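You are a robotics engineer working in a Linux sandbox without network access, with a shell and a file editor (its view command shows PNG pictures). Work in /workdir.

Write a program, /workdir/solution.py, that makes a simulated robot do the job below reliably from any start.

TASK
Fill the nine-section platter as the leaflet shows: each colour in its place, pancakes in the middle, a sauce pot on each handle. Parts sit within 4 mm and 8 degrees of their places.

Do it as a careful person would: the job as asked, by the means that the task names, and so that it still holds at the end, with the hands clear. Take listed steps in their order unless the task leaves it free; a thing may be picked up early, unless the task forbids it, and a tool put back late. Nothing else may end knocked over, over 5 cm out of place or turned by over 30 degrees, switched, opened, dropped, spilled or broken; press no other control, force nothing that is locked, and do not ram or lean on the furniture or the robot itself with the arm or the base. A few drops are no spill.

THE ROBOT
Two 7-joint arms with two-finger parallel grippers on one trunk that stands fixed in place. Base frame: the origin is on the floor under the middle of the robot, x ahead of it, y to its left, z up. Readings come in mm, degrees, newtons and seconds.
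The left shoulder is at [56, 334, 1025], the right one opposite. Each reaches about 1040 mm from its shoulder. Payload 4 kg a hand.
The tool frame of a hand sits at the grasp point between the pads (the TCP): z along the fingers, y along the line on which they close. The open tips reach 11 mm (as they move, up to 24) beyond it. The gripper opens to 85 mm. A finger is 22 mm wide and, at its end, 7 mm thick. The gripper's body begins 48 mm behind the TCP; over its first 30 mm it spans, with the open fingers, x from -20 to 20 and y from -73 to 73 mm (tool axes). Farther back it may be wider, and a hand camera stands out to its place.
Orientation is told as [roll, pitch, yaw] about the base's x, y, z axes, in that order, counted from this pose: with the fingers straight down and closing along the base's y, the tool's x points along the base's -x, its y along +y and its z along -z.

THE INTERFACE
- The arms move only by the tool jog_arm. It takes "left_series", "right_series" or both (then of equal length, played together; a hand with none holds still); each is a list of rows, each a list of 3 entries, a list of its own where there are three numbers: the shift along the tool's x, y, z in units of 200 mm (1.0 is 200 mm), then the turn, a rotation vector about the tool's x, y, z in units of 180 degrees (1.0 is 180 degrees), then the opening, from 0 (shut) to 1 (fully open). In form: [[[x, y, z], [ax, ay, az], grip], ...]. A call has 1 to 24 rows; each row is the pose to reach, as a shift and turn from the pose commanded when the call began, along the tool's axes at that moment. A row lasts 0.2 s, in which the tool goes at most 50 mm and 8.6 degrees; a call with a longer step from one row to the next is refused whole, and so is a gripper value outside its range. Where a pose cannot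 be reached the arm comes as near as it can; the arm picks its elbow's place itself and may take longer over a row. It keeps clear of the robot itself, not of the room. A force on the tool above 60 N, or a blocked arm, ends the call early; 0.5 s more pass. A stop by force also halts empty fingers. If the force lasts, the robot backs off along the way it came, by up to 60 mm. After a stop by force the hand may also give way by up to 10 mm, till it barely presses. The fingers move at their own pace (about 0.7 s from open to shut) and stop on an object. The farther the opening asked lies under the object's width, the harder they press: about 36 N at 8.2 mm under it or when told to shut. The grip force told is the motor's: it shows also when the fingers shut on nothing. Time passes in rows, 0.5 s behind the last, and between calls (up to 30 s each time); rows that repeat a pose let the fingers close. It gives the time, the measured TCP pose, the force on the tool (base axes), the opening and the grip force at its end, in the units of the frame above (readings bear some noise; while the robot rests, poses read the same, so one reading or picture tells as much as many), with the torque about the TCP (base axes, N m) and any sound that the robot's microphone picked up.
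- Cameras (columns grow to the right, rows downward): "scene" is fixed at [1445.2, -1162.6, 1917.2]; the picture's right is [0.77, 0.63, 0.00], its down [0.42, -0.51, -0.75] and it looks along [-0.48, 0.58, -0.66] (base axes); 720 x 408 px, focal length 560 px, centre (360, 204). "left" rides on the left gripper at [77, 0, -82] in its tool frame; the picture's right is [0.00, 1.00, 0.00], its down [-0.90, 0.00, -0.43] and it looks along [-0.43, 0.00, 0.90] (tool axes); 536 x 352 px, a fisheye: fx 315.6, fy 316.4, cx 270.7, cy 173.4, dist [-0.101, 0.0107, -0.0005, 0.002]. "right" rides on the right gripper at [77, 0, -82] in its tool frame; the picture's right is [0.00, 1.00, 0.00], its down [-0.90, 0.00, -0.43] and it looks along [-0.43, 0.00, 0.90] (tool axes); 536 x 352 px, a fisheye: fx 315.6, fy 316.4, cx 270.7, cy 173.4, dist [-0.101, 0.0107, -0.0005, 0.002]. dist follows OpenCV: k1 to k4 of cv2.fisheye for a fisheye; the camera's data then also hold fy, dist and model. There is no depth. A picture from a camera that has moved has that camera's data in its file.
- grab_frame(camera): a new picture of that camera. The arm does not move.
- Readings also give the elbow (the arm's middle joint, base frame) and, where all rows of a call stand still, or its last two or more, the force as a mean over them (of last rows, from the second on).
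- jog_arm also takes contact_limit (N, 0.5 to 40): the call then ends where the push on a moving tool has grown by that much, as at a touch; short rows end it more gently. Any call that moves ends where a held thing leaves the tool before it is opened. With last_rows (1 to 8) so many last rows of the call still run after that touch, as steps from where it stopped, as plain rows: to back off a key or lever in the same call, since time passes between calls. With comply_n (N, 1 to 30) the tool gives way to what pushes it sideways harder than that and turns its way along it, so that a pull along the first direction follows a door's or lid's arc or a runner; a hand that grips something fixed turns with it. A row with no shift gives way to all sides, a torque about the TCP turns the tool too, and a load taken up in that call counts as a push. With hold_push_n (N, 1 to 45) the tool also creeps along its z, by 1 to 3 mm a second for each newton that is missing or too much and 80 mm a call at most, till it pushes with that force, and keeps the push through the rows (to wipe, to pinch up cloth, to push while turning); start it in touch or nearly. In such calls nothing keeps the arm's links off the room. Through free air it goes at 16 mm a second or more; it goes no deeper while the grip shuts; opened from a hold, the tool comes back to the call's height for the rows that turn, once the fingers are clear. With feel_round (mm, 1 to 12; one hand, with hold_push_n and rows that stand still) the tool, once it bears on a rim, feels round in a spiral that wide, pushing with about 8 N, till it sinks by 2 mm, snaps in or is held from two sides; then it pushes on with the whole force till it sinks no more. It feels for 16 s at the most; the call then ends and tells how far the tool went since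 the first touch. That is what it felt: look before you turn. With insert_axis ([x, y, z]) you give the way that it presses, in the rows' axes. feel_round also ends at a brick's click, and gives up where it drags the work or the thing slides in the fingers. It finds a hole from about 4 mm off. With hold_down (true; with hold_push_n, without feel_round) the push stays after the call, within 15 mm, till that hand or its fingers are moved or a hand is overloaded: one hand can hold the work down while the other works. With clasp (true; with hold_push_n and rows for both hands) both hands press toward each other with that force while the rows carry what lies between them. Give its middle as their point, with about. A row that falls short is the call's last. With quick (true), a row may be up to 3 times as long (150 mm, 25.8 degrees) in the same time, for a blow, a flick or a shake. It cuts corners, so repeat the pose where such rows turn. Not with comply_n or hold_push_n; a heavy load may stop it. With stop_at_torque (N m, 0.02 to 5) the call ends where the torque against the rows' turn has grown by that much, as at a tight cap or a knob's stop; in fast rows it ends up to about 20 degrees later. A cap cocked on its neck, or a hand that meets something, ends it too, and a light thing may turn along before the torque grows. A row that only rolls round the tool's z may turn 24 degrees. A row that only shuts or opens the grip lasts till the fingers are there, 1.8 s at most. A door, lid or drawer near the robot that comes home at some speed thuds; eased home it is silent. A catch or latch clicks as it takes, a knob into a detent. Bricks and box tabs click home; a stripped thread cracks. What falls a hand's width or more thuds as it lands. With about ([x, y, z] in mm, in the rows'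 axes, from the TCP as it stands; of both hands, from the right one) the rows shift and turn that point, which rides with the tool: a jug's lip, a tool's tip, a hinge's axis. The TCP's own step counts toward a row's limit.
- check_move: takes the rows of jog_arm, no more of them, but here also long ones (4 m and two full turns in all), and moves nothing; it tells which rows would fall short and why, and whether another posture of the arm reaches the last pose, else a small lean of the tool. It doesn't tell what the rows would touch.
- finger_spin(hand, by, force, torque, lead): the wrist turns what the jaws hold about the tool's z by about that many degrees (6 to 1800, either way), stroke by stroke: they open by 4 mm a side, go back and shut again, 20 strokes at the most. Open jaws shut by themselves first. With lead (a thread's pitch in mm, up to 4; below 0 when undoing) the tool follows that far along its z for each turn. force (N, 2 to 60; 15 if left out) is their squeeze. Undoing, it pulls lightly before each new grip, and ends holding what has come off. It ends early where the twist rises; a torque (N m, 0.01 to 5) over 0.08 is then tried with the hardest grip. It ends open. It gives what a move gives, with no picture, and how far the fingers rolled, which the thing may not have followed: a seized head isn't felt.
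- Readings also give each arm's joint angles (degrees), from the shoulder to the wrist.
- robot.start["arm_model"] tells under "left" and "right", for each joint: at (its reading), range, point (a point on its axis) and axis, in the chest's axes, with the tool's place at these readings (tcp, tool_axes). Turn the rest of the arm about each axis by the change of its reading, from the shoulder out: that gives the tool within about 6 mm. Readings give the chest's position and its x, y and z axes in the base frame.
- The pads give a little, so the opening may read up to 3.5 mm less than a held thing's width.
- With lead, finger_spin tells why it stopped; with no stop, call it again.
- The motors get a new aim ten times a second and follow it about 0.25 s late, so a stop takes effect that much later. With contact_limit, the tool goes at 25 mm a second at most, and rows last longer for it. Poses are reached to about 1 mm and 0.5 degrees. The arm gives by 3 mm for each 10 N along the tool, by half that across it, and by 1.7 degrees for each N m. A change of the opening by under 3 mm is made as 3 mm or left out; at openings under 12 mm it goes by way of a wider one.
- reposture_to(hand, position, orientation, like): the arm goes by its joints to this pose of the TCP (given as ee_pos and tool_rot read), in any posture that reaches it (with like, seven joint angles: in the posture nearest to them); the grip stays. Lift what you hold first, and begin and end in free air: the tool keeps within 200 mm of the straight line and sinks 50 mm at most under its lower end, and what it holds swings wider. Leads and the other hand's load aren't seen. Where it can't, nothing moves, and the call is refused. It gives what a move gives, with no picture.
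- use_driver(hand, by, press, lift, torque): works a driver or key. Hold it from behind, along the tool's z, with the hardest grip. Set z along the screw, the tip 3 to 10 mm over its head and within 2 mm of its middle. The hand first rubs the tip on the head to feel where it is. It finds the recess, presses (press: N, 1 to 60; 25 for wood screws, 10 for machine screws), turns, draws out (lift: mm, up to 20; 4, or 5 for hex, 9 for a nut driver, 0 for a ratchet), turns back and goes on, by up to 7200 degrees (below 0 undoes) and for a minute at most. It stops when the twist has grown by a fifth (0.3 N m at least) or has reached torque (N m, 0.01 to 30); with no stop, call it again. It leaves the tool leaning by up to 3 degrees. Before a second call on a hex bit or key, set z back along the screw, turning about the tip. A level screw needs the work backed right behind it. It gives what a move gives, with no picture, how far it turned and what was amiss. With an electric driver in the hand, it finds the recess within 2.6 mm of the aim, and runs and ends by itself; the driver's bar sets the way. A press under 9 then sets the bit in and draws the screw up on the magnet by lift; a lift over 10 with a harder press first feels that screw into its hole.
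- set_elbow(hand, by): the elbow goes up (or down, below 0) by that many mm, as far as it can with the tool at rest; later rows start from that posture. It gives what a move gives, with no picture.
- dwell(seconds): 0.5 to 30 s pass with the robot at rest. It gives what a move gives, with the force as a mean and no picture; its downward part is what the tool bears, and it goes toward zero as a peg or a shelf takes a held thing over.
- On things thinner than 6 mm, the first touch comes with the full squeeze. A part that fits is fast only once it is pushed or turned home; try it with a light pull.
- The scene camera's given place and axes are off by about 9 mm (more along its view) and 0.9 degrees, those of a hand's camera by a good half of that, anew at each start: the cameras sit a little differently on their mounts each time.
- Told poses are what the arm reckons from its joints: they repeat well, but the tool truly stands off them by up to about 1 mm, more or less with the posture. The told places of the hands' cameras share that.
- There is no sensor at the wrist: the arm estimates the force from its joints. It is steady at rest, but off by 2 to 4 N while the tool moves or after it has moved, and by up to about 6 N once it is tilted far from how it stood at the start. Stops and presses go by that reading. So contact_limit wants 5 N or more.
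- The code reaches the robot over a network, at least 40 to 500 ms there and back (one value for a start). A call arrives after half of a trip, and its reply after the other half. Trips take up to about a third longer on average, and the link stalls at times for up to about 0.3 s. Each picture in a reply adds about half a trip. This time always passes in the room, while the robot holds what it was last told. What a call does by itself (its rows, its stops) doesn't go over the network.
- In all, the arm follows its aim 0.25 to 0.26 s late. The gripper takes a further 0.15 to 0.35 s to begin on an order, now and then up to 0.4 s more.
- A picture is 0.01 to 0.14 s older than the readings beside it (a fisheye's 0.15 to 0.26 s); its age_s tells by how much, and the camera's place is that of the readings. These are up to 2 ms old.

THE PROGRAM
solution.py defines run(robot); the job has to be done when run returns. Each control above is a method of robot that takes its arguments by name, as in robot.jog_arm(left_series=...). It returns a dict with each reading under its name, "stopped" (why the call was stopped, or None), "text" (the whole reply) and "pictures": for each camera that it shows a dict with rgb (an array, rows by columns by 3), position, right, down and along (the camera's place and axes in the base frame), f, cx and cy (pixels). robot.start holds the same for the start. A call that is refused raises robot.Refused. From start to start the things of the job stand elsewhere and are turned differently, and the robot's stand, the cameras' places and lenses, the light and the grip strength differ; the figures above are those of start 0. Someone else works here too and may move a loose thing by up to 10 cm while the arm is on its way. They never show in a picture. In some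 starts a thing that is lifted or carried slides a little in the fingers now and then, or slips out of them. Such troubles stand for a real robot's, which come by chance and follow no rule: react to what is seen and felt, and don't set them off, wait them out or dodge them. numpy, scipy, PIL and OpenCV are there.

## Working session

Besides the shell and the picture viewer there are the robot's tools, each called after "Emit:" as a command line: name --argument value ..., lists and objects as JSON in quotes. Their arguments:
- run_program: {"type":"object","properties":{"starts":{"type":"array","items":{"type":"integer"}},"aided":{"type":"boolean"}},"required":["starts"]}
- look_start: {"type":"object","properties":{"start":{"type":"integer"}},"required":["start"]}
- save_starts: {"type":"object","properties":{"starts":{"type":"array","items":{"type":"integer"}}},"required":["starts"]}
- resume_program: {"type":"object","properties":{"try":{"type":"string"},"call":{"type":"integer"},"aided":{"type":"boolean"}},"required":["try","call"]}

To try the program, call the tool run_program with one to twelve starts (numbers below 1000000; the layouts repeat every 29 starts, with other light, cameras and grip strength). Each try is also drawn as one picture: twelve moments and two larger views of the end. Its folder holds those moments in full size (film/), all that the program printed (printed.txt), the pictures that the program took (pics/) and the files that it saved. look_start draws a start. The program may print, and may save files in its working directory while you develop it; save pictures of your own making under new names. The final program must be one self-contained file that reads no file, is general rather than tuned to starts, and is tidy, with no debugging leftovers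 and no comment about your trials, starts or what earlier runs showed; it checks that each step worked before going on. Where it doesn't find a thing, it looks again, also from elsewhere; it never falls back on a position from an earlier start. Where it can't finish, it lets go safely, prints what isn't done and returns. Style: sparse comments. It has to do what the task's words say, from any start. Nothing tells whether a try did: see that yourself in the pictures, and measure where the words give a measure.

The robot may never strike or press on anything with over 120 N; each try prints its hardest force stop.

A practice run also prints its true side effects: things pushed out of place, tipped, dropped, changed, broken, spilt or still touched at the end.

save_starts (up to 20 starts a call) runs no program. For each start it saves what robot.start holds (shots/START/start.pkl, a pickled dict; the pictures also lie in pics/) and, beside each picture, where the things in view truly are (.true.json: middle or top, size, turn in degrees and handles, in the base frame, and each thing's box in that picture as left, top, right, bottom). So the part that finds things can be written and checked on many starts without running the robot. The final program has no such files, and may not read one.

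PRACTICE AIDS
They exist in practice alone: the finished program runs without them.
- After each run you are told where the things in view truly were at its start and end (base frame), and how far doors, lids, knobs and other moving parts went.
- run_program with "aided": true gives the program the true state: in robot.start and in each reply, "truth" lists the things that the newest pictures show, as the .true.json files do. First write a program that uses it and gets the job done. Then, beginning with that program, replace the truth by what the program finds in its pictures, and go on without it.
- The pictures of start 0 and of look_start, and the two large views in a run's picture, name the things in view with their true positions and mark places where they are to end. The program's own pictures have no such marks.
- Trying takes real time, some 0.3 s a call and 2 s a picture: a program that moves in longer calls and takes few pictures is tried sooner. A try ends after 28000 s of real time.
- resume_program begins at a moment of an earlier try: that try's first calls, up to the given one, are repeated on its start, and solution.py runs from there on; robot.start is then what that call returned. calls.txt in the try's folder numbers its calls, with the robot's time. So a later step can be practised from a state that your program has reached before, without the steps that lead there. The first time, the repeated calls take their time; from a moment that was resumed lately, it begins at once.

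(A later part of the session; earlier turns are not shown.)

```bash
cd /workdir && cat dev/p4.py
```

```text
# ---------------------------------------------------------------- what is where

class Scene:
    """What is known of the counter and the things on it. A part whose pose is None has not been found."""

    def __init__(self):
        self.parts, self.platter = make_parts(), make_platter()
        self.ground, self.back = COUNTER_HEIGHT, np.inf
        self.places = self.leaflet = self.counter = None

    def bodies(self, *but):
        return [b for b in (self.platter, *self.parts.values()) if b.T is not None and b not in but]

    def near(self, T, distance, *but):
        return [b for b in self.bodies(*but) if apart(b.T, T) < distance + b.radius]

    def goal(self, part):
        return self.platter.T @ self.places[part.name]

    def is_at(self, part, T):
        error = inv(T) @ part.T
        turn = abs(wrap(yaw_of(error), part.symmetry)) if part.symmetry else 0
        return np.hypot(*error[:2, 3]) < 3.2 and abs(error[2, 3]) < 3.5 and turn < 5.5 and tilt_of(error) < 4.5

    def seated(self, part):
        return part.T is not None and self.is_at(part, self.goal(part))

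    def rides(self, part):
        """Whether the part stands on the platter."""
        return part.T is not None and not part.held and self.platter.distance([part.T[:3, 3] * (1, 1, 0) + (
            0, 0, self.platter.T[2, 3] + 2)])[0] < 0

    def set_platter(self, T):
        if self.platter.T is not None:
            for part in filter(self.rides, self.parts.values()):
                part.T = T @ inv(self.platter.T) @ part.T
        self.platter.T = T

    def room(self, tool, gap, *but):
        """The least distance between the hand and anything else."""
        points = apply(tool, hand_points(round(gap)))
        room = min(points[:, 2].min() - self.ground + 8, self.back - points[:, 0].max())
        for body in self.near(tool, 150, *but):
            low = points[(points[:, 2] < body.top() + 10) & (np.hypot(*(points - body.T[:3, 3]).T[:2]) < body.radius + 12)]
            if len(low):
                room = min(room, body.distance(low).min())
        if self.leaflet is not None and apart(self.leaflet.T, tool) < 450:
            room = min(room, self.leaflet.distance(points).min() - 2)
        return room

    def height_over(self, route, part):
        """How high the foot of a part has to be to pass along a route."""
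        steps = np.vstack([np.linspace(a[:2, 3], b[:2, 3], 30) for a, b in zip(route, route[1:])])
        tops = [b.top() for b in self.bodies(part)
                if np.linalg.norm(steps - b.T[:2, 3], axis=1).min() < b.radius + part.radius + 5]
        return max(tops + [self.ground + 22]) + 14

    def measure(self, body, view, spread, frame=None):
        """Fit a body about where it is thought to be; None unless it shows clearly and has its colour."""
        others = self.near(body.T, body.radius + 120, body)
        fit = Fit(body, [view], others, spread, frame)
        if fit.quality < QUALITY_LIMIT[body.kind] or fit.count < min(40, 0.25 * len(body.points)):
            return None
        if body.kind == 'wedge':
            gaps = colour_gaps(view, body.at(fit.T), others, self.kin(body))
            if gaps and gaps[body.name] > min(gaps.values()) + 0.25:
                return None
        return fit

    def kin(self, body):
        return [b for b in (self.platter, *self.parts.values()) if b.kind == body.kind]

    def confirm(self, part, view, slack=3.0):
        """Update a part that is about where it was thought to be, standing or tilted."""
        level = self.measure(part, view, [slack, slack, 2.5, 0.4, 0.4, slack])
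        if level is None or level.quality < 0.75:
            tilted = self.measure(part, view, [slack, slack, 4, 5, 5, slack])
            if tilted and tilted.quality > (level.quality if level else 0.6) + 0.12:
                level = tilted
        if level:
            part.T = level.T
        return level is not None

    def confirm_platter(self, view, slack=2.0):
        fit = self.measure(self.platter, view, [slack, slack, 1.5, 0.15, 0.15, 0.5 * slack])
        if fit:
            self.set_platter(levelled(fit.T))
        return fit is not None

    def find_platter(self, views):
        riders = [p for p in self.parts.values() if self.platter.T is not None and self.rides(p)]
        found = sightings(views, [self.platter], self.bodies(self.platter, *riders), self.ground)
        if found:
            T = levelled(max(found, key=lambda s: s.quality).T)
            if self.platter.T is not None and abs(wrap(yaw_of(T) - yaw_of(self.platter.T))) > 90:
                T = T @ pose(yaw=180)
            self.set_platter(T)
        return bool(found)

    def find(self, parts, views):
        """Search the views for parts; gives those that were not found."""
        missing = list(parts)
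        for kind in ('wedge', 'centre', 'pot', 'stack'):
            wanted = [p for p in parts if p.kind == kind]
            if not wanted:
                continue
            known = self.bodies(*missing)
            found = [s for s in sightings(views, self.kin(wanted[0]), known, self.ground + 3)
                     if all(apart(s.T, b.T) > 30 for b in known if b is not self.platter)]
            cost = np.array([[s.gaps[p.name] + 1 - s.quality for s in found] for p in wanted]).reshape(len(wanted), -1)
            for i, k in zip(*linear_sum_assignment(np.minimum(cost, 0.9))):
                gaps = found[k].gaps
                if cost[i, k] < 0.9 and gaps[wanted[i].name] < min(gaps.values()) + 0.08:
                    wanted[i].T = found[k].T
                    missing.remove(wanted[i])
        self.back = max([b.T[0, 3] + 105 for b in self.bodies()] + [self.back if self.back < np.inf else 0])
        return missing

    def taken(self, *but):
        """The counter's map with the loose things where they are now."""
        taken = self.counter.taken.copy()
        for body in self.bodies(*but):
            taken |= self.counter.footprint(body, body.T, 2) > 0
        return taken

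    def free_spots(self, part):
        """Points on the bare counter with room for a hand, those near the part and the platter first."""
        room = cv2.distanceTransform((~self.taken(part)).astype(np.uint8), cv2.DIST_L2, 5) * Counter.CELL
        i, j = (np.array(np.nonzero(room[::12, ::12] > 62)) * 12)
        spots = np.c_[self.counter.xs[i], self.counter.ys[j], np.full(len(i), self.ground)]
        way = sum(np.linalg.norm(spots - b.T[:3, 3], axis=1) for b in (part, self.platter))
        return spots[np.argsort(way)]

    def platter_routes(self):
        """Shifts of the platter over the bare counter, the cost of each, and a function that gives a route."""
        counter, T, n = self.counter, self.platter.T, 61
        taken = self.taken(self.platter, *filter(self.rides, self.parts.values())).astype(np.float32)
        i, j = np.rint((T[:2, 3] - (counter.xs[0], counter.ys[0])) / counter.CELL).astype(int)
        overlap = 0
        for margin, weight in ((3, 0.5), (16, 0.01)):
            shape = np.pad(counter.footprint(self.platter, T, margin), 90)[i:i + 181, j:j + 181].astype(np.float32)
            overlap = overlap + weight * np.pad(cv2.filter2D(taken, -1, shape), 150, constant_values=1e4)
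        toll = 1 + np.maximum(overlap[i:i + 301:5, j:j + 301:5].ravel(), 0)
        cells = np.stack(np.unravel_index(np.arange(n * n), (n, n)), 1) - n // 2
        a, b = cKDTree(cells).query_pairs(2.3, output_type='ndarray').T
        length = 10 * np.linalg.norm(cells[a] - cells[b], axis=1)
        graph = csr_matrix((length * (toll[a] + toll[b]) / 2, (a, b)), (n * n, n * n))
        cost, before = dijkstra(graph, False, n * n // 2, return_predecessors=True)

        def route(k):
            chain = [k]
            while before[chain[-1]] >= 0:
                chain.append(before[chain[-1]])
            return cv2.approxPolyDP(10 * cells[chain[::-1]].astype(np.float32), 5, False)[1:, 0]

        return 10.0 * cells, cost, route


# ---------------------------------------------------------------- the job

class Job:
    HOVER, TRIES = 65.0, 9
    SURVEY = {'right': [(680, -270), (665, -80), (520, -90)], 'left': [(520, 210), (665, 110), (690, 320), (670, 520)]}
    # A wedge drops between its neighbours from farther out, where there is more room, and then passes the rim.
    WAY_IN = {'wedge': [(5, 0, 39), (5, 0, 23), (-1.2, 0, 23), (-1.2, 0, -0.6)], 'centre': [(0, 0, 39), (0, 0, -0.8)],
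              'stack': [(0, 0, 20), (0, 0, 0)], 'pot': [(0, 0, 15), (0, 0, -0.8)]}

    def __init__(self, robot):
        self.right, self.left = self.arms = Arm(robot, 'right'), Arm(robot, 'left')
        self.scene, self.home, self.slid = Scene(), None, False
        self.tries, self.failures = collections.Counter(), collections.Counter()

    # ---- getting about

    def route(self, arm, start, end):
        """Poses that lead from start to end, round the leaflet if need be."""
        def turned(T, p):
            return arm.eased(hand_pose(p, yaw_of(T @ DOWN), yaw_and_lean(T @ DOWN)[1]))

        middle = (start[:3, 3] + end[:3, 3]) / 2
        routes = [[end]]
        for p in (middle, middle + (-60, 90, 0), (470, middle[1], middle[2]), middle + (-60, -90, 0)):
            routes.append([turned(start, p), turned(end, p), end])
        least = min(10, *(self.scene.room(T, arm.opening, *self.scene.bodies()) - 1.5 for T in (start, end)))
        rooms = []
        for route in routes:
            poses = [T for a, b in zip([start] + route, route) for T in arm.path(a, b, 25)]
            if all(arm.can_turn(T) for T in route[:-1]):
                rooms.append((min(self.scene.room(T, arm.opening, *self.scene.bodies()) for T in poses), route))
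                if rooms[-1][0] >= least:
                    return route
        room, route = max(rooms, key=lambda option: option[0])
        if room < 0:
            raise Trouble('there is no free way for the hand')
        return route

    def travel(self, arm, target):
        """Take an empty hand to a pose above everything."""
        for other in self.arms:
            if other is not arm and other.off(other.rest) > 20:
                other.move(*self.route(other, other.tool, other.rest))
        arm.lift_elbow()
        arm.move(*self.route(arm, arm.tool, target))

    def rise(self, arm):
        """Up and away from what the fingers are round."""
        height = max(self.scene.ground + 110 - arm.tool[2, 3], 0)
        if height > 5:
            arm.move(arm.eased(raised(arm.tool, min(height, 22))), arm.eased(raised(arm.tool, height)))

    def nearest_arm(self, T):
        return min(self.arms, key=lambda arm: np.linalg.norm(T[:2, 3] - arm.shoulder[:2]))

    def views_of(self, T, arm=None, height=170, twists=(180, 90, 270)):
        """Pictures from above a place, each with the hand turned another way."""
        arm = arm or self.nearest_arm(T)
        out = T[:3, 3] - arm.shoulder
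        azimuth, distance = np.degrees(np.arctan2(out[1], out[0])), np.clip(np.hypot(*out[:2]), 380, 660)
        p = arm.shoulder * (1, 1, 0) + distance * heading(azimuth) + (0, 0, self.scene.ground + height)
        arm.opening = 85.0
        for twist in twists:
            poses = (arm.eased(hand_pose(p + by, azimuth + twist)) for by in ((0, 0, 0), (-30, 50, 0), (-90, 90, 0)))
            tool = next((tool for tool in poses if self.scene.room(tool, 85) > 8), None)
            if tool is not None:
                self.travel(arm, tool)
                yield arm.look()

    # ---- looking round

    def read_leaflet(self):
        for arm, y in ((self.right, -650), (self.right, -480), (self.right, -790), (self.right, -250),
                       (self.left, 150), (self.left, 420), (self.left, 680)):
            self.travel(arm, hand_pose((425, y, self.scene.ground + 285), 0 if arm.can_turn(
                hand_pose((425, y, 0), 0)) else 30, (0, -45, 0)))
            leaflet = Leaflet(arm.look(), self.scene.ground)
            self.scene.places = leaflet.layout() if leaflet.quality > 0.75 else None
            if self.scene.places:
                self.scene.leaflet = leaflet.obstacle()
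                return leaflet.view
        raise Trouble('the leaflet could not be read')

    def sweep(self, yaw, shift=0):
        views = []
        for arm in self.arms:
            arm.opening = 85.0
            for x, y in self.SURVEY[arm.side]:
                tool = hand_pose((x + shift, y, self.scene.ground + 190), yaw)
                if self.scene.room(tool, 85) > 8:
                    self.travel(arm, tool)
                    views.append(arm.look())
        return views

    def tune(self, arm):
        """Calibrate an arm's camera over the platter; gives the pictures."""
        for height in (130, 170):
            views = list(self.views_of(self.scene.platter.T, arm, height, (270, 180, 90)))
            T = calibrate(arm, views, self.scene.platter)
            if T is not None:
                self.scene.set_platter(T)
                arm.tuned_afar = apart(views[0].tool, T) > 60
                return views
            self.scene.find_platter(views)
        raise Trouble(f'the {arm.side} camera could not be calibrated')

    def survey(self):
        scene = self.scene
        leaflet_view = self.read_leaflet()
        views = []
        for yaw, shift in ((180, 0), (120, -40), (240, -80)):
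            views += self.sweep(yaw, shift)
            for arm in self.arms:
                arm.white = np.median([view.background() for view in views if view.arm is arm], 0)
            if scene.find_platter(views):
                break
        else:
            raise Trouble('the platter was not found')
        views += self.tune(self.left) + self.tune(self.right)
        self.home, scene.ground = scene.platter.T, scene.platter.T[2, 3]
        scene.leaflet = Leaflet(leaflet_view, scene.ground).obstacle()
        scene.counter = Counter(views, scene.ground, scene.platter)
        missing = scene.find(list(scene.parts.values()), views)
        for yaw, shift in ((240, -20), (120, -60)):
            if missing:
                missing = scene.find(missing, self.sweep(yaw, shift))

    def search(self, part):
        """Look for a part round where it was, then all over the counter."""
        scene = self.scene
        for view in self.views_of(part.T) if part.T is not None else ():
            if scene.confirm(part, view) or not scene.find([part], [view]):
                return
        for yaw, shift in ((180, 0), (120, -70), (240, -30)):
            if not scene.find([part], self.sweep(yaw, shift)):
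                return
        part.T = None
        raise Trouble(f'{part.name}: not found')

    def search_platter(self):
        scene = self.scene
        for view in self.views_of(scene.platter.T, height=190):
            if scene.confirm_platter(view) or (scene.find_platter([view]) and scene.confirm_platter(view)):
                return
        if not scene.find_platter(self.sweep(180)):
< truncated lines 306-358 >
...eturn T
        return None

    def plan(self, part):
        """Arm, grasp, the part's pose, and its place in the platter's frame or else a spot to take it anew from."""
        picks = self.holds(part, equivalents(part, part.T))
        endings = self.holds(part, equivalents(part, self.scene.goal(part)), seat=True)
        direct = [(a + b, arm, grasp, start, end) for a, arm, grasp, start in picks
                  for b, other, same, end in endings if other is arm and same is grasp]
        if direct:
            _, arm, grasp, start, end = min(direct, key=lambda option: option[0])
            return arm, grasp, start, inv(self.scene.platter.T) @ end, None
        for _, arm, grasp, start in picks[:6] if endings else ():
            spot = self.spot_for(part, arm, grasp, endings)
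            if spot is not None:
                return arm, grasp, start, None, spot
        raise Trouble(f'{part.name}: no way to take it to its place')

    # ---- handling parts

    def take(self, arm, part, grasp):
        """Grip a part; False if it has to be planned anew."""
        scene, planned = self.scene, part.T
        arm.opening = grasp.wide
        self.travel(arm, arm.eased(raised(planned @ grasp.T, self.HOVER)))
        view = arm.look()
        if scene.confirm(part, view):
            for other in scene.near(part.T, 70, part, scene.platter):
                if not scene.rides(other) and view.shows(other) and not scene.confirm(other, view):
                    scene.find([other], [view])
        else:
            if scene.rides(part):
                self.search_platter()
            if scene.find([part], [view]):
                self.search(part)
            if apart(planned, part.T) > 4 or abs(planned[2, 3] - part.T[2, 3]) > 4:
                return False
            arm.opening = grasp.wide
            self.travel(arm, arm.eased(raised(planned @ grasp.T, self.HOVER)))
        tool = arm.eased(part.T @ grasp.T, 3)
        if apart(planned, part.T) > 15 or scene.room(tool, grasp.wide, part) < 0.5:
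            return False
        arm.move(arm.eased(shifted(tool, 28 * part.T[:3, 2])))
        if arm.feel(tool) > 2.5:
            raise Trouble(f'{part.name}: the fingers met something')
        if not scene.confirm(part, arm.look(), 1.5):
            raise Trouble(f'{part.name}: not between the fingers')
        tool = arm.eased(part.T @ grasp.T, 3)
        if arm.off(tool) > 1.5:
            arm.feel(tool)
        arm.grip(grasp.shut)
        part.held, part.grip = True, inv(part.T) @ arm.tool
        if abs(arm.gap - grasp.width) > 4.5:
            part.held = False
            raise Trouble(f'{part.name}: the grip missed')
        return True

    def carry(self, arm, part, grasp, to):
        """Bring a held part above a pose and measure how it sits in the fingers; gives the picture."""
        scene, end = self.scene, to @ part.grip
        try:
            low = shifted(end, (0, 0, arm.tool[2, 3] - end[2, 3]))
            route = self.route(arm, raised(arm.tool, 45), raised(low, 45))
            foot = scene.height_over([arm.tool] + route, part)
            up = arm.eased(raised(arm.tool, max(0, foot - 2 * part.T[2, 3] + part.top() - part.height)))
            if arm.off(up) > 4 and arm.feel(up, force=15) > 4:
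                raise Trouble(f'{part.name}: it did not come up')
            arm.move(*self.route(arm, arm.tool, arm.eased(raised(end, foot - to[2, 3]))))
        finally:
            part.T = arm.tool @ inv(part.grip)
            part.held = arm.gap > grasp.shut + 1.5 or (part.kind == 'stack' and arm.squeeze > 1)
        view = arm.look()
        fits = [scene.measure(part, view, spread, arm.tool)
                for spread in ([1.5, 0.7, 1.5, 0.7, 0.7, 0.9], [3.5, 1.0, 5, 1, 6, 1.5])]
        fit = fits[1] if fits[1] and (not fits[0] or fits[1].quality > fits[0].quality + 0.06) else fits[0]
        fit = fit or scene.measure(part, view, [6, 1.5, 9, 2, 15, 3], arm.tool)
        if fit is None or not part.held:
            raise Trouble(f'{part.name}: it is not in the fingers as it was')
        part.T, part.grip = fit.T, inv(fit.T) @ arm.tool
        return view

    def let_go(self, arm, part, grasp):
        part.T, part.held = arm.tool @ inv(part.grip), False
        arm.grip(max(grasp.loose, arm.gap + 6))
        self.rise(arm)

    def set_down(self, arm, part, grasp, spot):
        self.carry(arm, part, grasp, spot)
        arm.move(arm.eased(raised(spot @ part.grip, 10)))
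        arm.feel(arm.eased(raised(spot @ part.grip, 0 if part.kind == 'stack' else -3)), force=6)
        self.let_go(arm, part, grasp)
        part.T = pose((*part.T[:2, 3], spot[2, 3]), yaw_of(part.T))

    def sight_platter(self, arm, view):
        """Measure the platter from where the hand is, or else from higher up."""
        scene = self.scene
        for higher in (0, 70):
            if higher:
                arm.move(arm.eased(raised(arm.tool, higher), 12))
                view = arm.look()
            if scene.confirm_platter(view) or (scene.find_platter([view]) and scene.confirm_platter(view)):
                return
        raise Trouble('the platter is not where it was')

    def insert(self, arm, part, grasp, place):
        """Lower a held part into its place on the platter."""
        scene, way = self.scene, [pose(offset) for offset in self.WAY_IN[part.kind]]
        for _ in range(4):
            above = scene.platter.T @ place @ way[0]
            if arm.spare(above @ part.grip) < -4 or not arm.can_turn(above @ part.grip):
                raise Trouble(f'{part.name}: its place is out of reach')
            self.sight_platter(arm, self.carry(arm, part, grasp, above))
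            part.T, goal = arm.tool @ inv(part.grip), scene.platter.T @ place
            if apart(goal @ way[0], above) > 6:
                continue
            if scene.room(goal @ part.grip, grasp.loose, part) < -1.5:
                raise Trouble(f'{part.name}: it sits askew in the fingers')
            tools = [goal @ offset @ part.grip for offset in way]
            arm.move(tools[0])
            if arm.feel(*tools[1:], step=3.5) < 5.5:
                if part.kind == 'wedge':
                    arm.feel(shifted(arm.aim, 2.0 * goal[:3, 0]))
                self.let_go(arm, part, grasp)
                part.T = pose((*part.T[:2, 3], goal[2, 3]), yaw_of(part.T))
                view = arm.look()
                if not (scene.confirm_platter(view) and scene.confirm(part, view, 1.5)):
                    self.inspect()
                return
            part.T = arm.tool @ inv(part.grip)
        raise Trouble(f'{part.name}: it did not go in')

    def transfer(self, part):
        """Take a part one step on: to its place, or to where it can be gripped better."""
        scene = self.scene
        if self.tries[part.name] % 4 == 0:
            scene.find([other for other in scene.parts.values() if not scene.rides(other)], self.sweep(180))
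        if part.T is None:
            self.search(part)
        self.fetch_platter()
        arm, grasp, part.T, place, spot = self.plan(part)
        try:
            if self.take(arm, part, grasp):
                if spot is None:
                    self.insert(arm, part, grasp, place)
                else:
                    self.set_down(arm, part, grasp, spot)
        except Trouble:
            self.failures[arm, grasp] += 1
            self.recover(arm, part, grasp)
            raise

    def recover(self, arm, part, grasp):
        """Put down what the hand still holds, free the hand and look at the platter."""
        scene = self.scene
        try:
            if part.held:
                part.T = arm.tool @ inv(part.grip)
                spot = self.spot_for(part, arm, grasp, [])
                if spot is not None:
                    self.set_down(arm, part, grasp, spot)
        finally:
            if part.held:
                arm.feel(raised(arm.tool, scene.ground - 3 - (arm.tool @ inv(part.grip))[2, 3]), force=6)
                self.let_go(arm, part, grasp)
            arm.grip(max(arm.opening, grasp.loose))
            self.rise(arm)
        self.search_platter()

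    # ---- sliding the platter

    def fetch_platter(self):
        """Slide the platter to where the arms reach the empty places, if they don't as it stands."""
        scene = self.scene
        empty = not any(map(scene.rides, scene.parts.values()))
        todo = [part for part in scene.parts.values() if part.T is not None and not scene.seated(part)]

        def bother(T, shifts, margin):
            total = np.zeros(len(shifts))
            for part in todo:
                tool = T @ scene.places[part.name] @ pose((0, 0, part.height + 56)) @ DOWN
                spare = {arm: arm.REACH - np.linalg.norm(arm.stretch(tool) + np.c_[shifts, 0 * shifts[:, 0]], axis=1)
                         + (40 if part.kind == 'pot' else 0) for arm in self.arms}
                total += 150 * (spare[self.nearest_arm(part.T)] < margin) + 3000 * (np.maximum(*spare.values()) < margin)
            return total

        turns = [scene.platter.T @ pose(yaw=yaw) for yaw in (0, 180)[:1 + empty]]
        here = [bother(T, np.zeros((1, 2)), 5)[0] for T in turns]
        scene.platter.T = turns[np.argmin(here)]
        if min(here) < (1 if empty else 400):
            return
        shifts, cost, route = scene.platter_routes()
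        totals = np.array([cost + bother(T, shifts, 18) for T in turns])
        turn, k = np.unravel_index(totals.argmin(), totals.shape)
        if totals.min() < min(here) and shifts[k].any():
            scene.platter.T = turns[turn]
            self.slide_platter([shifted(turns[turn], (*by, 0)) for by in route(k)])
            for arm in self.arms:
                if arm.tuned_afar and empty:
                    self.tune(arm)

    def return_platter(self):
        scene = self.scene
        shifts, cost, route = scene.platter_routes()
        k = np.argmin(cost + 6 * np.linalg.norm(scene.platter.T[:2, 3] + shifts - self.home[:2, 3], axis=1))
        yaw = yaw_of(scene.platter.T) + wrap(yaw_of(self.home) - yaw_of(scene.platter.T), 180)
        if shifts[k].any():
            self.slide_platter([pose(scene.platter.T[:3, 3] + (*by, 0), yaw) for by in route(k)])

    def slide_platter(self, route):
        """Grip a handle by its edges and slide the platter through some poses."""
        scene, start, options = self.scene, self.scene.platter.T, []
        for arm, end, yaw, lean in itertools.product(self.arms, (0, 180), (0, 180), (0, 8, -8)):
            grip = (pose(yaw=end) @ pose((130, 0, 1.0 + 0.12 * abs(lean)), yaw) @ pose(turn=(0, lean, 0)) @ DOWN
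                    @ pose((0, 0, -finger_tip(60))))
            tools = [T @ grip for T in [start] + route]
            spare = min(arm.spare(tool) for tool in tools)
            if spare > 3 and all(arm.can_turn(tool) and abs(arm.twist(tool) - arm.twist(tools[0])) < 90 for tool in tools):
                room = min(scene.room(raised(tool, 10), 72, *filter(scene.rides, scene.parts.values()), scene.platter)
                           for tool in tools)
                options.append((abs(lean) + 0.3 * max(0, 40 - spare) + 3 * max(0, 10 - room)
                                + ((arm.twist(tools[0]) - 180) / 90) ** 4, arm, grip))
        if not options:
            raise Trouble('no handle of the platter is within reach')
        _, arm, grip = min(options, key=lambda option: option[0])
        arm.opening = 72.0
        self.travel(arm, arm.eased(raised(start @ grip, 95)))
        if not scene.confirm_platter(arm.look(), 3):
            self.search_platter()
            raise Trouble('the platter was not where it had been')
        try:
            arm.move(arm.eased(raised(scene.platter.T @ grip, 25)))
            if arm.feel(scene.platter.T @ grip) > 3:
                raise Trouble('the fingers met something beside the handle')
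            arm.grip(48)
            if not 50 < arm.gap < 63:
                raise Trouble('the grip missed the handle')
            self.slid, grip = True, inv(scene.platter.T) @ arm.tool
            for T in route:
                short = arm.feel(raised(T @ grip, 0.6), force=18)
                scene.set_platter(pose((*(arm.tool @ inv(grip))[:2, 3], start[2, 3]), yaw_of(arm.tool @ inv(grip))))
                if short > 8:
                    raise Trouble('the platter met something')
        finally:
            arm.grip(72)
            self.rise(arm)
            if not scene.confirm_platter(arm.look(), 5):
                self.search_platter()

    # ---- all of it

    def next_part(self):
        """The colours first, the nearest of them ahead, then the middle, then the sauces."""
        scene = self.scene
        for kind in ('wedge', 'centre', 'stack', 'pot'):
            waiting = [part for part in scene.parts.values()
                       if part.kind == kind and not scene.seated(part) and self.tries[part.name] < self.TRIES]
            if waiting and (kind != 'stack' or scene.seated(scene.parts[CENTRE])):
                return min(waiting, key=lambda part: (np.inf, 0) if part.T is None else (
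                    self.nearest_arm(part.T) is self.left, apart(part.T, scene.platter.T)))
        return None

    def astray(self):
        T = self.scene.platter.T
        return self.slid and (apart(T, self.home) > 25 or abs(wrap(yaw_of(T) - yaw_of(self.home), 180)) > 12)

    def fill(self):
        checked = True
        while True:
            part = self.next_part()
            try:
                if not checked and (part is None or part.kind == 'centre'):
                    checked = True
                    self.inspect()
                elif part is not None:
                    self.tries[part.name] += 1
                    checked = False
                    self.transfer(part)
                elif self.astray() and self.tries['platter'] < 4:
                    self.tries['platter'] += 1
                    checked = False
                    self.return_platter()
                else:
                    return
            except Trouble as trouble:
                print(trouble)

    def finish(self):
        for arm in self.arms:
            try:
                self.rise(arm)
                arm.opening = 85.0
                arm.move(*self.route(arm, arm.tool, arm.rest))
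            except Trouble as trouble:
                print(trouble)
        scene = self.scene
        undone = [name for name, part in scene.parts.items() if scene.places is None or not scene.seated(part)]
        if undone:
            print('Not in place:', ', '.join(undone))
        if self.astray():
            print('The platter is not back where it stood.')
        if not undone:
            print('The platter is filled.')


def run(robot):
    job = Job(robot)
    try:
        for arm in job.arms:
            arm.unfold()
        job.survey()
        job.fill()
    except Trouble as trouble:
        print(trouble)
    job.finish()
```

```bash
cd /workdir && sed -n 300,362p dev/p4.py; echo -----; cat dev/dbg.py; echo ----; cat dev/s.sh dev/mk.sh dev/chk.py dev/h.py dev/rl.py dev/u1.py dev/u2.py
```

```text
    def search_platter(self):
        scene = self.scene
        for view in self.views_of(scene.platter.T, height=190):
            if scene.confirm_platter(view) or (scene.find_platter([view]) and scene.confirm_platter(view)):
                return
        if not scene.find_platter(self.sweep(180)):
            raise Trouble('the platter was not found')

    def inspect(self):
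        """Measure every part on the platter anew."""
        scene = self.scene
        self.search_platter()
        unseen = list(filter(scene.rides, scene.parts.values()))
        for view in self.views_of(scene.platter.T, height=150, twists=(180, 90, 270, 135)):
            if scene.confirm_platter(view):
                unseen = [part for part in unseen if not (scene.confirm(part, view, 1.5) and scene.seated(part))]
            if not unseen:
                break
        for part in filter(scene.seated, unseen):
            self.search(part)

    # ---- planning

    def stance(self, arm, part, grasp, poses, gap, seat=False):
        """The cost of holding the part at the best of `poses`, and that pose. To seat it, the hand can't lean."""
        options = []
        for T in poses:
            tool = T @ grasp.T
            spare = arm.spare(raised(tool, 48)) if seat else min(arm.spare(tool) + 12, arm.spare(raised(tool, 70)) + 28)
            if spare > 0 and arm.can_turn(tool):
                options.append((0.3 * max(0, 40 - spare) + ((arm.twist(tool) - 180) / 90) ** 4, T))
        best = (np.inf, None)
        for strain, T in sorted(options, key=lambda option: option[0]):
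            if strain < best[0]:
                tool = arm.eased(T @ grasp.T)
                room = min(self.scene.room(raised(tool, dz), gap, part) for dz in (0, self.HOVER))
                if room > (0 if seat else 1.2) and strain + 2 * max(0, 7 - room) < best[0]:
                    best = (strain + 2 * max(0, 7 - room), T)
        return best

    def holds(self, part, poses, seat=False):
        """(cost, arm, grasp, pose) for each way to hold the part at one of `poses`, the best first."""
        found = []
        for arm, grasp in itertools.product(self.arms, grasps(part)):
            if grasp.exact or not seat:
                cost, T = self.stance(arm, part, grasp, poses, grasp.loose if seat else grasp.wide, seat)
                if T is not None:
                    found.append((cost + grasp.cost + 2.5 * self.failures[arm, grasp], arm, grasp, T))
        return sorted(found, key=lambda hold: hold[0])

    def spot_for(self, part, arm, grasp, endings):
        """A pose on the bare counter that the grasp can bring the part to, and one of `endings` take it from."""
        for spot in self.scene.free_spots(part)[:150]:
            for yaw in range(0, 360, 30):
                T = pose(spot, yaw)
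                if (abs(arm.twist(T @ grasp.T) - 180) < 130 and self.stance(arm, part, grasp, [T], grasp.wide, True)[0] < 8
                        and (not endings or any(self.stance(a, part, g, equivalents(part, T), g.wide)[0] < 8
                                                for _, a, g, _ in endings[:4]))):
                    return T
        return None

    def plan(self, part):
        """Arm, grasp, the part's pose, and its place in the platter's frame or else a spot to take it anew from."""
-----


# ======== development logging (not part of the final program)
import pickle as _pk, time as _time, traceback as _tb
np.set_printoptions(precision=1, suppress=True, linewidth=200)
_LOG = {'views': [], 'fits': []}; _F = open('trace.txt', 'w'); _N = [0, 0.0]
def _t(*a): print('%3d %5.0f' % tuple(_N), *a, file=_F, flush=True)
def _p(T): return 'None' if T is None else '(%.1f %.1f %.1f|%.1f t%.1f)' % (*T[:3, 3], yaw_of(T), tilt_of(T))
def _wrap(cls, name, after=None, before=None):
    f = getattr(cls, name)
    def g(self, *a, **k):
        if before: before(self, *a, **k)
        r = f(self, *a, **k)
        if after: after(r, self, *a, **k)
        return r
    setattr(cls, name, g)
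_read = Arm.read
def _r(self, reply): _read(self, reply); self.force = reply[self.side + '_ft_force']; _N[1] = reply['time_s']; self.text = reply.get('text', '')
Arm.read = _r
def _call(r, self, control, **k):
    _N[0] += 1
    snd = [l for l in self.text.split('\n') if 'sound' in l.lower()]
    _t('   ', self.side[0], control[:3], k.get('contact_limit', ''), _p(self.tool @ DOWN), 'gap', self.gap, self.squeeze, 'F', self.force, 'j3', self.joints[2], 'j7', self.joints[6], (r or '').replace('the commanded pose','')[:95], *snd)
_wrap(Arm, 'call', _call)
def _look(v, self):
    _N[0] += 1; v.n = _N[0]; _t('    look', self.side[0], v.n)
    _LOG['views'].append(dict(n=v.n, side=self.side, tool=v.tool, gap=v.gap, focal=v.focal, centre=v.centre, lens=v.lens))
_wrap(Arm, 'look', _look)
_fit = Fit.__init__; _LAST = [None]
def _f(self, *a, **k): _fit(self, *a, **k); _LAST[0] = self
Fit.__init__ = _f
def _meas(r, self, body, view, spread, frame=None):
    f = _LAST[0]; d = inv(body.T) @ f.T
    _t('      fit', body.name, 'HELD' if body.held else '', 'OK' if r else 'FAIL', 'q%.2f n%d' % (f.quality, f.count), 'd', d[:3, 3], rotvec(d), _p(f.T))
    _LOG['fits'].append(dict(n=view.n, name=body.name, T0=body.T, T=f.T, spread=spread, frame=frame, q=f.quality, count=f.count, ok=bool(r), held=body.held, mount=view.arm.mount, white=view.arm.white, others={b.name: b.T for b in self.bodies(body)}))
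_wrap(Scene, 'measure', _meas)
_wrap(Scene, 'find', lambda r, s, parts, views: parts and _t('  find', [(p.name, _p(p.T)) for p in parts if p not in r], 'MISSING', [p.name for p in r]))
_wrap(Scene, 'find_platter', lambda r, s, views: _t('  find_platter', r, _p(s.platter.T)))
_wrap(Job, 'tune', lambda r, s, arm: (_LOG.__setitem__(arm.side, (arm.mount, arm.white)), _t('  tuned', arm.side, arm.mount[:3, 3] - CAMERA_MOUNT[:3, 3], rotvec(arm.mount @ inv(CAMERA_MOUNT)), _p(s.scene.platter.T))))
_wrap(Job, 'plan', lambda r, s, part: _t('PLAN', part.name, r[0].side, 'exact' if r[1].exact else 'rough', _p(r[1].T @ DOWN), 'from', _p(r[2]), 'spot', _p(r[4]), 'cpu %.0f' % _time.process_time()))
_wrap(Job, 'slide_platter', None, lambda s, route: _t('SLIDE', _p(s.scene.platter.T), [_p(T) for T in route]))
for _n in ('inspect', 'search', 'search_platter', 'recover', 'set_down'):
    _wrap(Job, _n, None, lambda s, *a, _n=_n: _t(_n.upper()))
def _err(s, part):
    if part.T is None: return 'None'
    e = inv(s.scene.goal(part)) @ part.T
    return '%s %s %.1f' % (part.name[:9], e[:3, 3], wrap(yaw_of(e), part.symmetry) if part.symmetry else 0)
_wrap(Job, 'insert', lambda r, s, arm, part, *a: _t('PLACED', _err(s, part), s.scene.seated(part)))
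_wrap(Job, 'inspect', lambda r, s: _t('INSPECTED', [_err(s, p) for p in s.scene.parts.values() if s.scene.rides(p)]))
def _tr(self, *a): Exception.__init__(self, *a); _t('TROUBLE', *a)
Trouble.__init__ = _tr
_run = run
def run(robot):
    try: _run(robot)
    except Exception: _t(_tb.format_exc()); print(_tb.format_exc())
    finally: _t('END cpu %.0f' % _time.process_time()); _pk.dump(_LOG, open('log.pkl', 'wb'))
----
#!/bin/sh
# summary of runs
for p in "$@"; do for d in /workdir/runs/$p*; do echo "== $d"; grep -E "PLAN|PLACED|TROUBLE|SLIDE|left the tool|END|Error|SEARCH$" $d/trace.txt | sed -E 's/ (exact|rough) \([^|]*\|/ \1 (/; s/ spot None cpu [0-9]*//; s/ +/ /g' | cut -c1-150; done; done
#!/bin/sh
cd /workdir; cat dev/p1.py dev/p2.py dev/p3.py dev/p4.py > solution.py
[ "$1" = final ] || cat dev/dbg.py >> solution.py
python3 -m py_compile solution.py && (python3 -m pyflakes solution.py 2>/dev/null; wc -l solution.py)
# usage: python3 dev/chk.py < lines "x y yaw; cucumber x y z yaw; ..." pasted from the report
import sys,re,numpy as np
A={'carrot':0,'red cabbage':45,'cucumber':90,'egg yolk':135,'beef':180,'egg white':225,'red pepper':270,'mushroom':315}
for line in sys.stdin:
    if 'platter' not in line: continue
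    T={m[0].strip():np.array(list(map(float,m[1:]))) for m in re.findall(r'([a-z\- ]+?) middle \[([-\d.]+), ([-\d.]+), ([-\d.]+)\], turned ([-\d.]+)',line)}
    P=T['lacquer platter']; best=None
    for flip in (0,180):
        out=[]
        def e(n,r,a,z,yaw=None,per=360):
            t=T[n]; ang=np.radians(P[3]+flip+a); d=np.hypot(*(t[:2]-P[:2]-r*np.array([np.cos(ang),np.sin(ang)])))
            y=0 if yaw is None else (t[3]-P[3]-flip-a-yaw+per/2)%per-per/2
            out.append((d,abs(t[2]-z),abs(y),n))
        for n,a in A.items(): e(n+' dish',58.5,a,872,-90)
        e('eight-sided dish',0,0,878,0,45); e('pancake stack',0,0,898); e('soy sauce pot',121.5,0,869); e('mustard pot',121.5,180,869)
        if best is None or max(out)[0]<max(best)[0]: best=out
    print(line[:12].split()[0],'max xy %.1f (%s) z %.0f yaw %.0f'%(max(best)[0],max(best)[3],max(o[1] for o in best),max(o[2] for o in best)),'OK' if max(best)[0]<4 and max(o[1] for o in best)<3 and max(o[2] for o in best)<8 else 'BAD')
import os
os.environ['OMP_NUM_THREADS']='1'; os.environ['OPENBLAS_NUM_THREADS']='1'
exec(''.join(open('/workdir/dev/%s.py'%n).read() for n in ('p1','p2','p3','p4','rl')))
# load a logged run: exec after p1..p4
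import sys,pickle,glob,time,os
sys.path.insert(0,'/workdir/dev')
from mg import grid
np.set_printoptions(precision=2,suppress=True,linewidth=200)
class FakeArm:
    def __init__(s,side): s.side=side; s.mount=CAMERA_MOUNT.copy(); s.white=np.array(LIGHT,float)
class Run:
    def __init__(s,pat):
        s.dir=sorted(glob.glob('/workdir/runs/%s*'%pat))[0]; s.log=pickle.load(open(s.dir+'/log.pkl','rb'))
        s.arms={h:FakeArm(h) for h in ('left','right')}
        for h in s.arms:
            if h in s.log: s.arms[h].mount,s.arms[h].white=s.log[h]
        s.v={r['n']:r for r in s.log['views']}; s.fits=s.log['fits']; s.cache={}
        files=sorted([f for f in glob.glob(s.dir+'/pics/*.png') if int(os.path.basename(f).split('_')[0])>0],key=lambda f:int(os.path.basename(f).split('_')[0])); s.file=dict(zip(s.v,files))
        s.bodies=dict(make_parts(),platter=make_platter())
    def view(s,n):
        if n not in s.cache:
            r=s.v[n]; im=cv2.imread(s.file[n])[...,::-1]
            pic=dict(rgb=im,f=r['focal'][0],fy=r['focal'][1],cx=r['centre'][0],cy=r['centre'][1],dist=r['lens'][:4][::-1])
            v=View(s.arms[r['side']],pic,r['tool'],r['gap']); v.n=n
            if len(s.cache)>40: s.cache.clear()
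            s.cache[n]=v
        return s.cache[n]
    def others(s,f): return [s.bodies[k].at(T) for k,T in f['others'].items()]
def draw(v,fits,s=1.5):
    im=cv2.resize(v.rgb[...,::-1].astype(np.uint8),None,fx=s,fy=s,interpolation=cv2.INTER_CUBIC)
    for f in fits:
        if f.count<12: continue
        for e,(o,st) in zip(f.edges,f.matches):
            if e.view is v:
                m=e.moves(f.T); q=e.uv+e.across*m[:,None]
                for a,ok in zip(q,st/(1+(o-m)**4)): cv2.circle(im,tuple(np.round((a+.5)*s-.5).astype(int)),1 if s<2 else 2,(0,255,0) if ok>.5 else (255,0,255),-1)
    return im
def _p(T): return 'None' if T is None else '(%.1f %.1f %.1f|%.1f t%.1f)' % (*T[:3, 3], yaw_of(T), tilt_of(T))
exec(open('/workdir/dev/h.py').read())
R=Run(sys.argv[1]); ims=[]
for a in sys.argv[2:]:
    n,name=a.split(':'); n=int(n)
    f=[f for f in R.fits if f['n']==n and f['name'].startswith(name)][0]
    v=R.view(n); F=Fit(R.bodies[f['name']].at(f['T0']),[v],R.others(f),f['spread'],f['frame'])
    print(n,f['name'],'q %.2f'%F.quality,F.count,_p(F.T))
    im=draw(v,[F],2); cv2.putText(im,str(n),(5,25),0,0.8,(255,255,0),2); ims.append(im)
grid(ims,2,'/workdir/v/a.png')
exec(open('/workdir/dev/h.py').read())
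R=Run(sys.argv[1]); ims=[]
for a in sys.argv[2:]:
    n=int(a); v=R.view(n)
    im=v.rgb[120:310,170:360,::-1]; im=(255*(im/255)**0.6).astype(np.uint8)
    im=cv2.resize(im,None,fx=4,fy=4,interpolation=cv2.INTER_CUBIC); cv2.putText(im,str(n),(5,25),0,0.8,(255,255,0),2); ims.append(im)
grid(ims,3 if len(ims)>4 else 2,'/workdir/v/a.png')
```

```bash
cd /workdir && ls runs; du -sh runs; df -h . | tail -1; dev/s.sh 010_start34 | head -120
```

```text
002_start1
004_start0
005_start0
006_start13
006_start16
006_start24
006_start5
007_start16
007_start19
007_start25
007_start27
007_start53
007_start7
008_start116
009_start0
010_start145
010_start34
010_start42
406M	runs
/dev/vda        252G  1.9G   80G   3% /
== /workdir/runs/010_start34
 50 123 SLIDE (632.7 -6.0 850.1|113.5 t0.0) ['(592.7 -6.0 850.1|113.5 t0.0)', '(572.7 4.0 850.1|113.5 t0.0)']
 60 144 PLAN beef right exact (-90.0 t0.0) from (652.5 -269.9 852.9|0.3 t0.0)
 78 179 PLACED beef [ 0.6 -0.1 0.9] -0.2 True
 78 179 PLAN red cabbage right exact (90.0 t0.0) from (738.9 -270.1 853.9|0.3 t0.0)
 93 209 PLACED red cabba [ 0.7 -0.2 0.6] 0.1 True
 93 209 PLAN egg yolk right exact (-90.0 t0.0) from (652.6 -366.2 852.6|0.9 t0.1)
108 240 PLACED egg yolk [0.6 0.6 1.4] 0.1 True
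108 240 PLAN cucumber right exact (90.0 t0.0) from (739.1 -365.2 854.1|-177.9 t0.1)
123 269 PLACED cucumber [0.7 0.1 0.3] 0.1 True
123 269 PLAN mushroom right rough (180.0 t12.0) from (655.6 -469.6 853.4|83.9 t0.0) spot (536.0 -172.0 850.1|0.0 t0.0) cpu 16
129 280 TROUBLE mushroom: the grip missed
135 295 PLAN mushroom right rough (180.0 t12.0) from (656.0 -468.7 854.5|84.1 t0.1) spot (536.0 -172.0 850.1|0.0 t0.0) cpu 16
145 317 r jog 15 (656.8 -457.6 902.0|-95.4 t12.0) gap 47.4 0.0 F [0.2, 1.3, -0.1] j3 6.3 j7 89.4 stopped in row 3 (right hand): the held thing left th
145 317 TROUBLE mushroom: it did not come up
151 332 PLAN mushroom right rough (180.0 t0.0) from (657.1 -457.3 864.5|84.2 t0.1) spot (536.0 -172.0 850.1|0.0 t0.0) cpu 16
171 370 PLAN mushroom right exact (90.0 t0.0) from (657.9 -437.5 852.3|84.3 t0.0)
188 409 PLACED mushroom [ 0.7 -0.7 0.7] 0.0 True
188 409 PLAN red pepper right exact (-90.0 t0.0) from (738.6 -462.2 851.1|3.7 t0.1)
204 440 PLACED red peppe [1. 0.8 0.1] -0.2 True
204 440 PLAN carrot left exact (90.0 t0.0) from (611.5 438.5 854.0|-169.4 t0.1)
213 460 TROUBLE carrot: not between the fingers
217 469 PLAN carrot left exact (-90.0 t0.0) from (610.3 437.3 854.5|-168.8 t0.0)
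220 474 PLAN carrot left rough (0.0 t0.0) from (633.1 409.5 854.1|-168.9 t0.0) spot (512.0 212.0 850.1|60.0 t0.0) cpu 24
228 488 l jog 15 (634.3 409.5 899.3|-168.8 t0.4) gap 47.4 0.0 F [-0.8, 1.2, -1.8] j3 4.8 j7 -0.8 stopped in row 3 (left hand): the held thing left the
228 488 TROUBLE carrot: it did not come up
249 526 PLAN carrot left exact (-90.0 t0.0) from (622.4 407.3 854.5|-169.8 t0.1)
264 560 PLACED carrot [-0.1 0.4 1.2] -0.0 True
264 560 PLAN egg white left exact (90.0 t0.0) from (696.0 451.4 853.8|-171.9 t0.2)
282 599 PLACED egg white [ 0.8 -0.6 1.3] 0.1 True
286 605 PLAN eight-sided dish left exact (0.0 t0.0) from (730.5 251.3 854.4|-177.0 t0.0)
300 630 PLACED eight-sid [ 0.2 -0.6 0.3] 0.0 True
300 630 PLAN pancakes left exact (0.0 t0.0) from (716.8 373.3 853.0|180.0 t4.6)
306 642 l jog (717.6 375.3 893.2|-179.7 t3.3) gap 39.2 4.2 F [-0.9, 0.7, 1.1] j3 15.8 j7 10.6 stopped in row 1 (left hand): the held thing left the to
314 657 PLACED pancakes [-0.5 -0.8 -0.3] 0.0 True
314 657 PLAN soy left exact (0.0 t0.0) from (623.8 234.9 851.4|165.0 t0.0)
329 681 PLACED soy [-0.5 -0.5 0.6] 0.0 True
329 681 PLAN mustard left exact (0.0 t12.0) from (611.4 337.0 850.1|-180.0 t0.0)
344 709 PLACED mustard [-0.2 1. 1.7] 0.0 True
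348 713 SLIDE (573.9 4.3 850.4|113.4 t0.0) ['(633.9 -5.7 850.4|113.5 t0.0)']
367 752 END cpu 37
```

```bash
cd /workdir && awk '$1>=123 && $1<=172' runs/010_start34/trace.txt | cut -c1-210
```

```text
123   269     look r 123
123   269       fit platter  OK q0.94 n170 d [ 0.1 -0.1  0.1] [0.  0.  0.1] (573.6 4.1 850.1|113.8 t0.0)
123   269       fit cucumber  OK q0.90 n106 d [ 0.1 -0.5  0.3] [ 0.  -0.  -0.1] (519.5 -19.8 855.4|-156.1 t0.0)
123   269 PLACED cucumber [0.7 0.1 0.3] 0.1 True
123   269 PLAN mushroom right rough (0.7 -0.0 37.0|180.0 t12.0) from (655.6 -469.6 853.4|83.9 t0.0) spot (536.0 -172.0 850.1|0.0 t0.0) cpu 16
124   274     r jog  (655.8 -469.3 955.8|-96.2 t12.1) gap 67.0 0.0 F [0.1, 0.9, 1.1] j3 6.6 j7 91.3 
125   274     look r 125
125   274       fit mushroom  OK q0.92 n183 d [ 1.  -0.2  0.8] [0.  0.  0.1] (655.9 -468.6 854.1|84.0 t0.0)
125   274       fit red pepper  OK q0.92 n161 d [0.6 1.5 1.9] [-0.1 -0.   0.1] (739.1 -460.6 853.9|3.3 t0.3)
126   276     r jog  (655.4 -467.8 919.6|-96.1 t12.1) gap 67.0 0.0 F [-0.6, 0.6, 0.9] j3 6.4 j7 90.1 
127   278     r jog 7.0 (655.8 -468.2 890.9|-96.1 t12.1) gap 67.0 0.0 F [-0.4, 0.6, -0.1] j3 6.3 j7 89.4 
128   278     look r 128
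128   278       fit mushroom  OK q0.88 n157 d [-0.1 -0.1  0.4] [0.  0.1 0.1] (656.0 -468.7 854.5|84.1 t0.1)
129   280     r jog  (656.3 -467.7 892.5|-95.7 t12.1) gap 46.6 32.1 F [-0.3, -0.4, 2.4] j3 6.1 j7 89.7 
129   280 TROUBLE mushroom: the grip missed
129   280 RECOVER
130   281     r jog  (656.1 -467.1 891.1|-95.7 t12.0) gap 62.5 0.0 F [-1.0, 1.8, 0.7] j3 6.1 j7 89.7 
131   284     r jog  (656.4 -466.9 960.5|-95.7 t12.0) gap 62.5 0.0 F [0.0, -0.6, 1.0] j3 7.4 j7 92.0 
131   284 SEARCH_PLATTER
132   287     r jog  (517.3 -473.8 1057.6|170.1 t5.2) gap 62.5 0.1 F [0.6, 0.2, 0.9] j3 26.7 j7 12.8 
133   291     r jog  (400.5 -480.2 1140.6|90.2 t0.3) gap 62.5 0.1 F [0.7, 1.4, -0.2] j3 43.9 j7 -58.7 
134   295     l jog  (573.9 4.1 1039.5|147.3 t0.1) gap 85.1 0.1 F [0.1, 1.4, 0.1] j3 -19.9 j7 -5.9 
135   295     look l 135
135   295       fit platter  OK q0.86 n252 d [ 0.1 -0.4  0.4] [-0.   0.  -0.5] (573.9 4.4 850.6|113.3 t0.0)
135   295 PLAN mushroom right rough (0.7 -0.0 37.0|180.0 t12.0) from (656.0 -468.7 854.5|84.1 t0.1) spot (536.0 -172.0 850.1|0.0 t0.0) cpu 16
136   300     l jog  (397.7 479.5 1141.1|90.1 t0.3) gap 85.1 0.0 F [-0.7, -0.2, 0.0] j3 -22.3 j7 110.3 
137   301     r set  (400.7 -480.2 1140.6|90.2 t0.3) gap 62.5 0.1 F [0.2, 0.4, -0.6] j3 43.8 j7 -58.6 
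138   306     r jog  (528.7 -474.3 1049.3|-175.8 t6.7) gap 67.3 0.0 F [0.6, -0.3, 0.7] j3 20.7 j7 23.5 
139   310     r jog  (655.5 -467.8 955.4|-95.9 t11.9) gap 67.3 0.1 F [0.4, 1.0, 0.5] j3 5.0 j7 90.9 
140   310     look r 140
140   310       fit mushroom  OK q0.92 n183 d [11.3 -0.1 -0.1] [ 0.  -0.1  0.2] (657.2 -457.4 854.4|84.3 t0.1)
140   310       fit red pepper  OK q0.92 n161 d [-0.1  0.3  0.4] [-0.1 -0.  -0. ] (739.0 -460.3 854.3|3.2 t0.3)
141   312     r jog  (657.1 -456.6 918.9|-95.9 t11.9) gap 67.3 0.0 F [-0.1, -0.3, 0.1] j3 4.8 j7 88.8 
142   315     r jog 7.0 (656.9 -457.1 891.4|-95.9 t11.9) gap 67.3 0.0 F [0.6, 1.5, 0.3] j3 4.7 j7 88.0 
143   315     look r 143
143   315       fit mushroom  OK q0.90 n164 d [0.  0.1 0.2] [ 0.   0.  -0.1] (657.2 -457.4 854.6|84.2 t0.1)
144   316     r jog  (656.9 -457.7 892.1|-95.4 t12.0) gap 51.1 17.7 F [-0.2, 0.7, 0.9] j3 4.6 j7 88.4 
144   316 SET_DOWN
145   317     r jog 15 (656.8 -457.6 902.0|-95.4 t12.0) gap 47.4 0.0 F [0.2, 1.3, -0.1] j3 6.3 j7 89.4 stopped in row 3 (right hand): the held thing left the tool;  is now the measured one
145   317 TROUBLE mushroom: it did not come up
145   317 RECOVER
146   319     r jog  (656.8 -457.5 902.2|-95.4 t12.0) gap 62.2 0.0 F [2.1, 0.8, -0.8] j3 6.3 j7 89.4 
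147   321     r jog  (656.9 -457.9 960.2|-95.5 t12.0) gap 62.2 0.1 F [0.0, 1.6, 1.2] j3 5.9 j7 90.8 
147   321 SEARCH_PLATTER
148   325     r jog  (517.8 -468.9 1057.7|169.9 t5.3) gap 62.2 0.0 F [0.1, 1.2, 1.0] j3 25.2 j7 11.4 
149   328     r jog  (400.1 -479.5 1139.7|90.0 t0.4) gap 62.2 0.1 F [-0.2, 1.2, 1.6] j3 41.9 j7 -59.6 
150   332     l jog  (573.6 3.8 1040.0|147.6 t0.1) gap 85.1 0.1 F [-1.3, 2.2, 0.8] j3 -19.1 j7 -5.9 
151   332     look l 151
151   332       fit platter  OK q0.86 n251 d [-0.   0.1 -0. ] [-0.  0.  0.] (573.8 4.3 850.5|113.4 t0.0)
151   332 PLAN mushroom right rough (-2.0 0.0 35.1|180.0 t0.0) from (657.1 -457.3 864.5|84.2 t0.1) spot (536.0 -172.0 850.1|0.0 t0.0) cpu 16
152   337     l jog  (399.3 479.7 1140.9|89.9 t0.4) gap 85.1 0.0 F [-1.8, 0.3, -1.7] j3 -21.0 j7 110.5 
153   338     r set  (399.5 -480.2 1139.6|90.0 t0.4) gap 62.2 0.0 F [0.2, 1.9, -0.5] j3 41.9 j7 -59.5 
154   342     r jog  (541.0 -468.7 1044.9|-175.0 t0.4) gap 67.3 0.0 F [0.6, 0.1, -0.3] j3 23.0 j7 29.8 
155   345     r jog  (656.7 -458.5 964.3|-95.7 t0.1) gap 67.3 0.0 F [-0.6, 0.8, -0.1] j3 3.0 j7 97.7 
156   345     look r 156
156   345       fit mushroom  FAIL q0.35 n183 d [ 0.8 10.1 -1.2] [ 0.  -0.   1.3] (647.1 -455.4 863.3|85.5 t0.1)
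156   345       fit mushroom  FAIL q0.32 n183 d [0.3 9.9 0.5] [3.6 1.3 1.2] (647.2 -456.0 865.0|85.4 t3.9)
156   345   find [('mushroom', '(659.0 -436.5 854.3|84.7 t0.1)')] MISSING []
157   349     r jog  (679.5 -269.7 1040.2|179.9 t0.1) gap 85.1 0.0 F [1.9, 0.8, 1.2] j3 20.3 j7 0.4 
158   349     look r 158
159   352     r jog  (664.4 -79.8 1039.8|180.0 t0.1) gap 85.1 0.0 F [-0.4, 0.6, 1.3] j3 18.5 j7 -19.8 
160   352     look r 160
161   354     r jog  (519.7 -89.8 1041.1|-180.0 t0.1) gap 85.1 0.1 F [0.2, 2.1, 0.1] j3 22.2 j7 -19.1 
162   354     look r 162
163   358     r jog  (400.7 -480.9 1140.3|90.3 t0.2) gap 85.1 0.1 F [0.4, 1.3, 1.4] j3 52.3 j7 -56.1 
164   362     l jog  (520.4 209.9 1040.5|-179.9 t0.2) gap 85.1 0.1 F [-1.9, 1.4, 1.2] j3 -16.3 j7 -20.3 
165   362     look l 165
166   365     l jog  (665.0 110.7 1041.5|-179.9 t0.3) gap 85.1 0.0 F [-1.5, 0.3, -0.4] j3 -12.6 j7 -22.6 
167   365     look l 167
168   367     l jog  (690.2 320.5 1039.3|180.0 t0.0) gap 85.1 0.0 F [-0.5, 0.5, -1.3] j3 -12.3 j7 -4.0 
169   367     look l 169
170   370     l jog  (670.1 519.3 1039.8|180.0 t0.0) gap 85.1 0.1 F [-1.0, 0.1, -0.8] j3 -11.3 j7 14.8 
171   370     look l 171
171   370   find [('carrot', '(611.5 438.5 854.0|-169.4 t0.1)'), ('mushroom', '(657.9 -437.5 852.3|84.3 t0.0)'), ('red pepper', '(738.6 -462.2 851.1|3.7 t0.1)'), ('egg white', '(696.1 452.2 853.7|-171.8 t0.2)')
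171   370 PLAN mushroom right exact (0.0 0.0 39.2|90.0 t0.0) from (657.9 -437.5 852.3|84.3 t0.0) spot None cpu 23
172   380     l jog  (399.8 480.4 1141.1|90.0 t0.2) gap 85.1 0.0 F [-0.4, 0.7, -0.1] j3 -34.2 j7 107.9 
```

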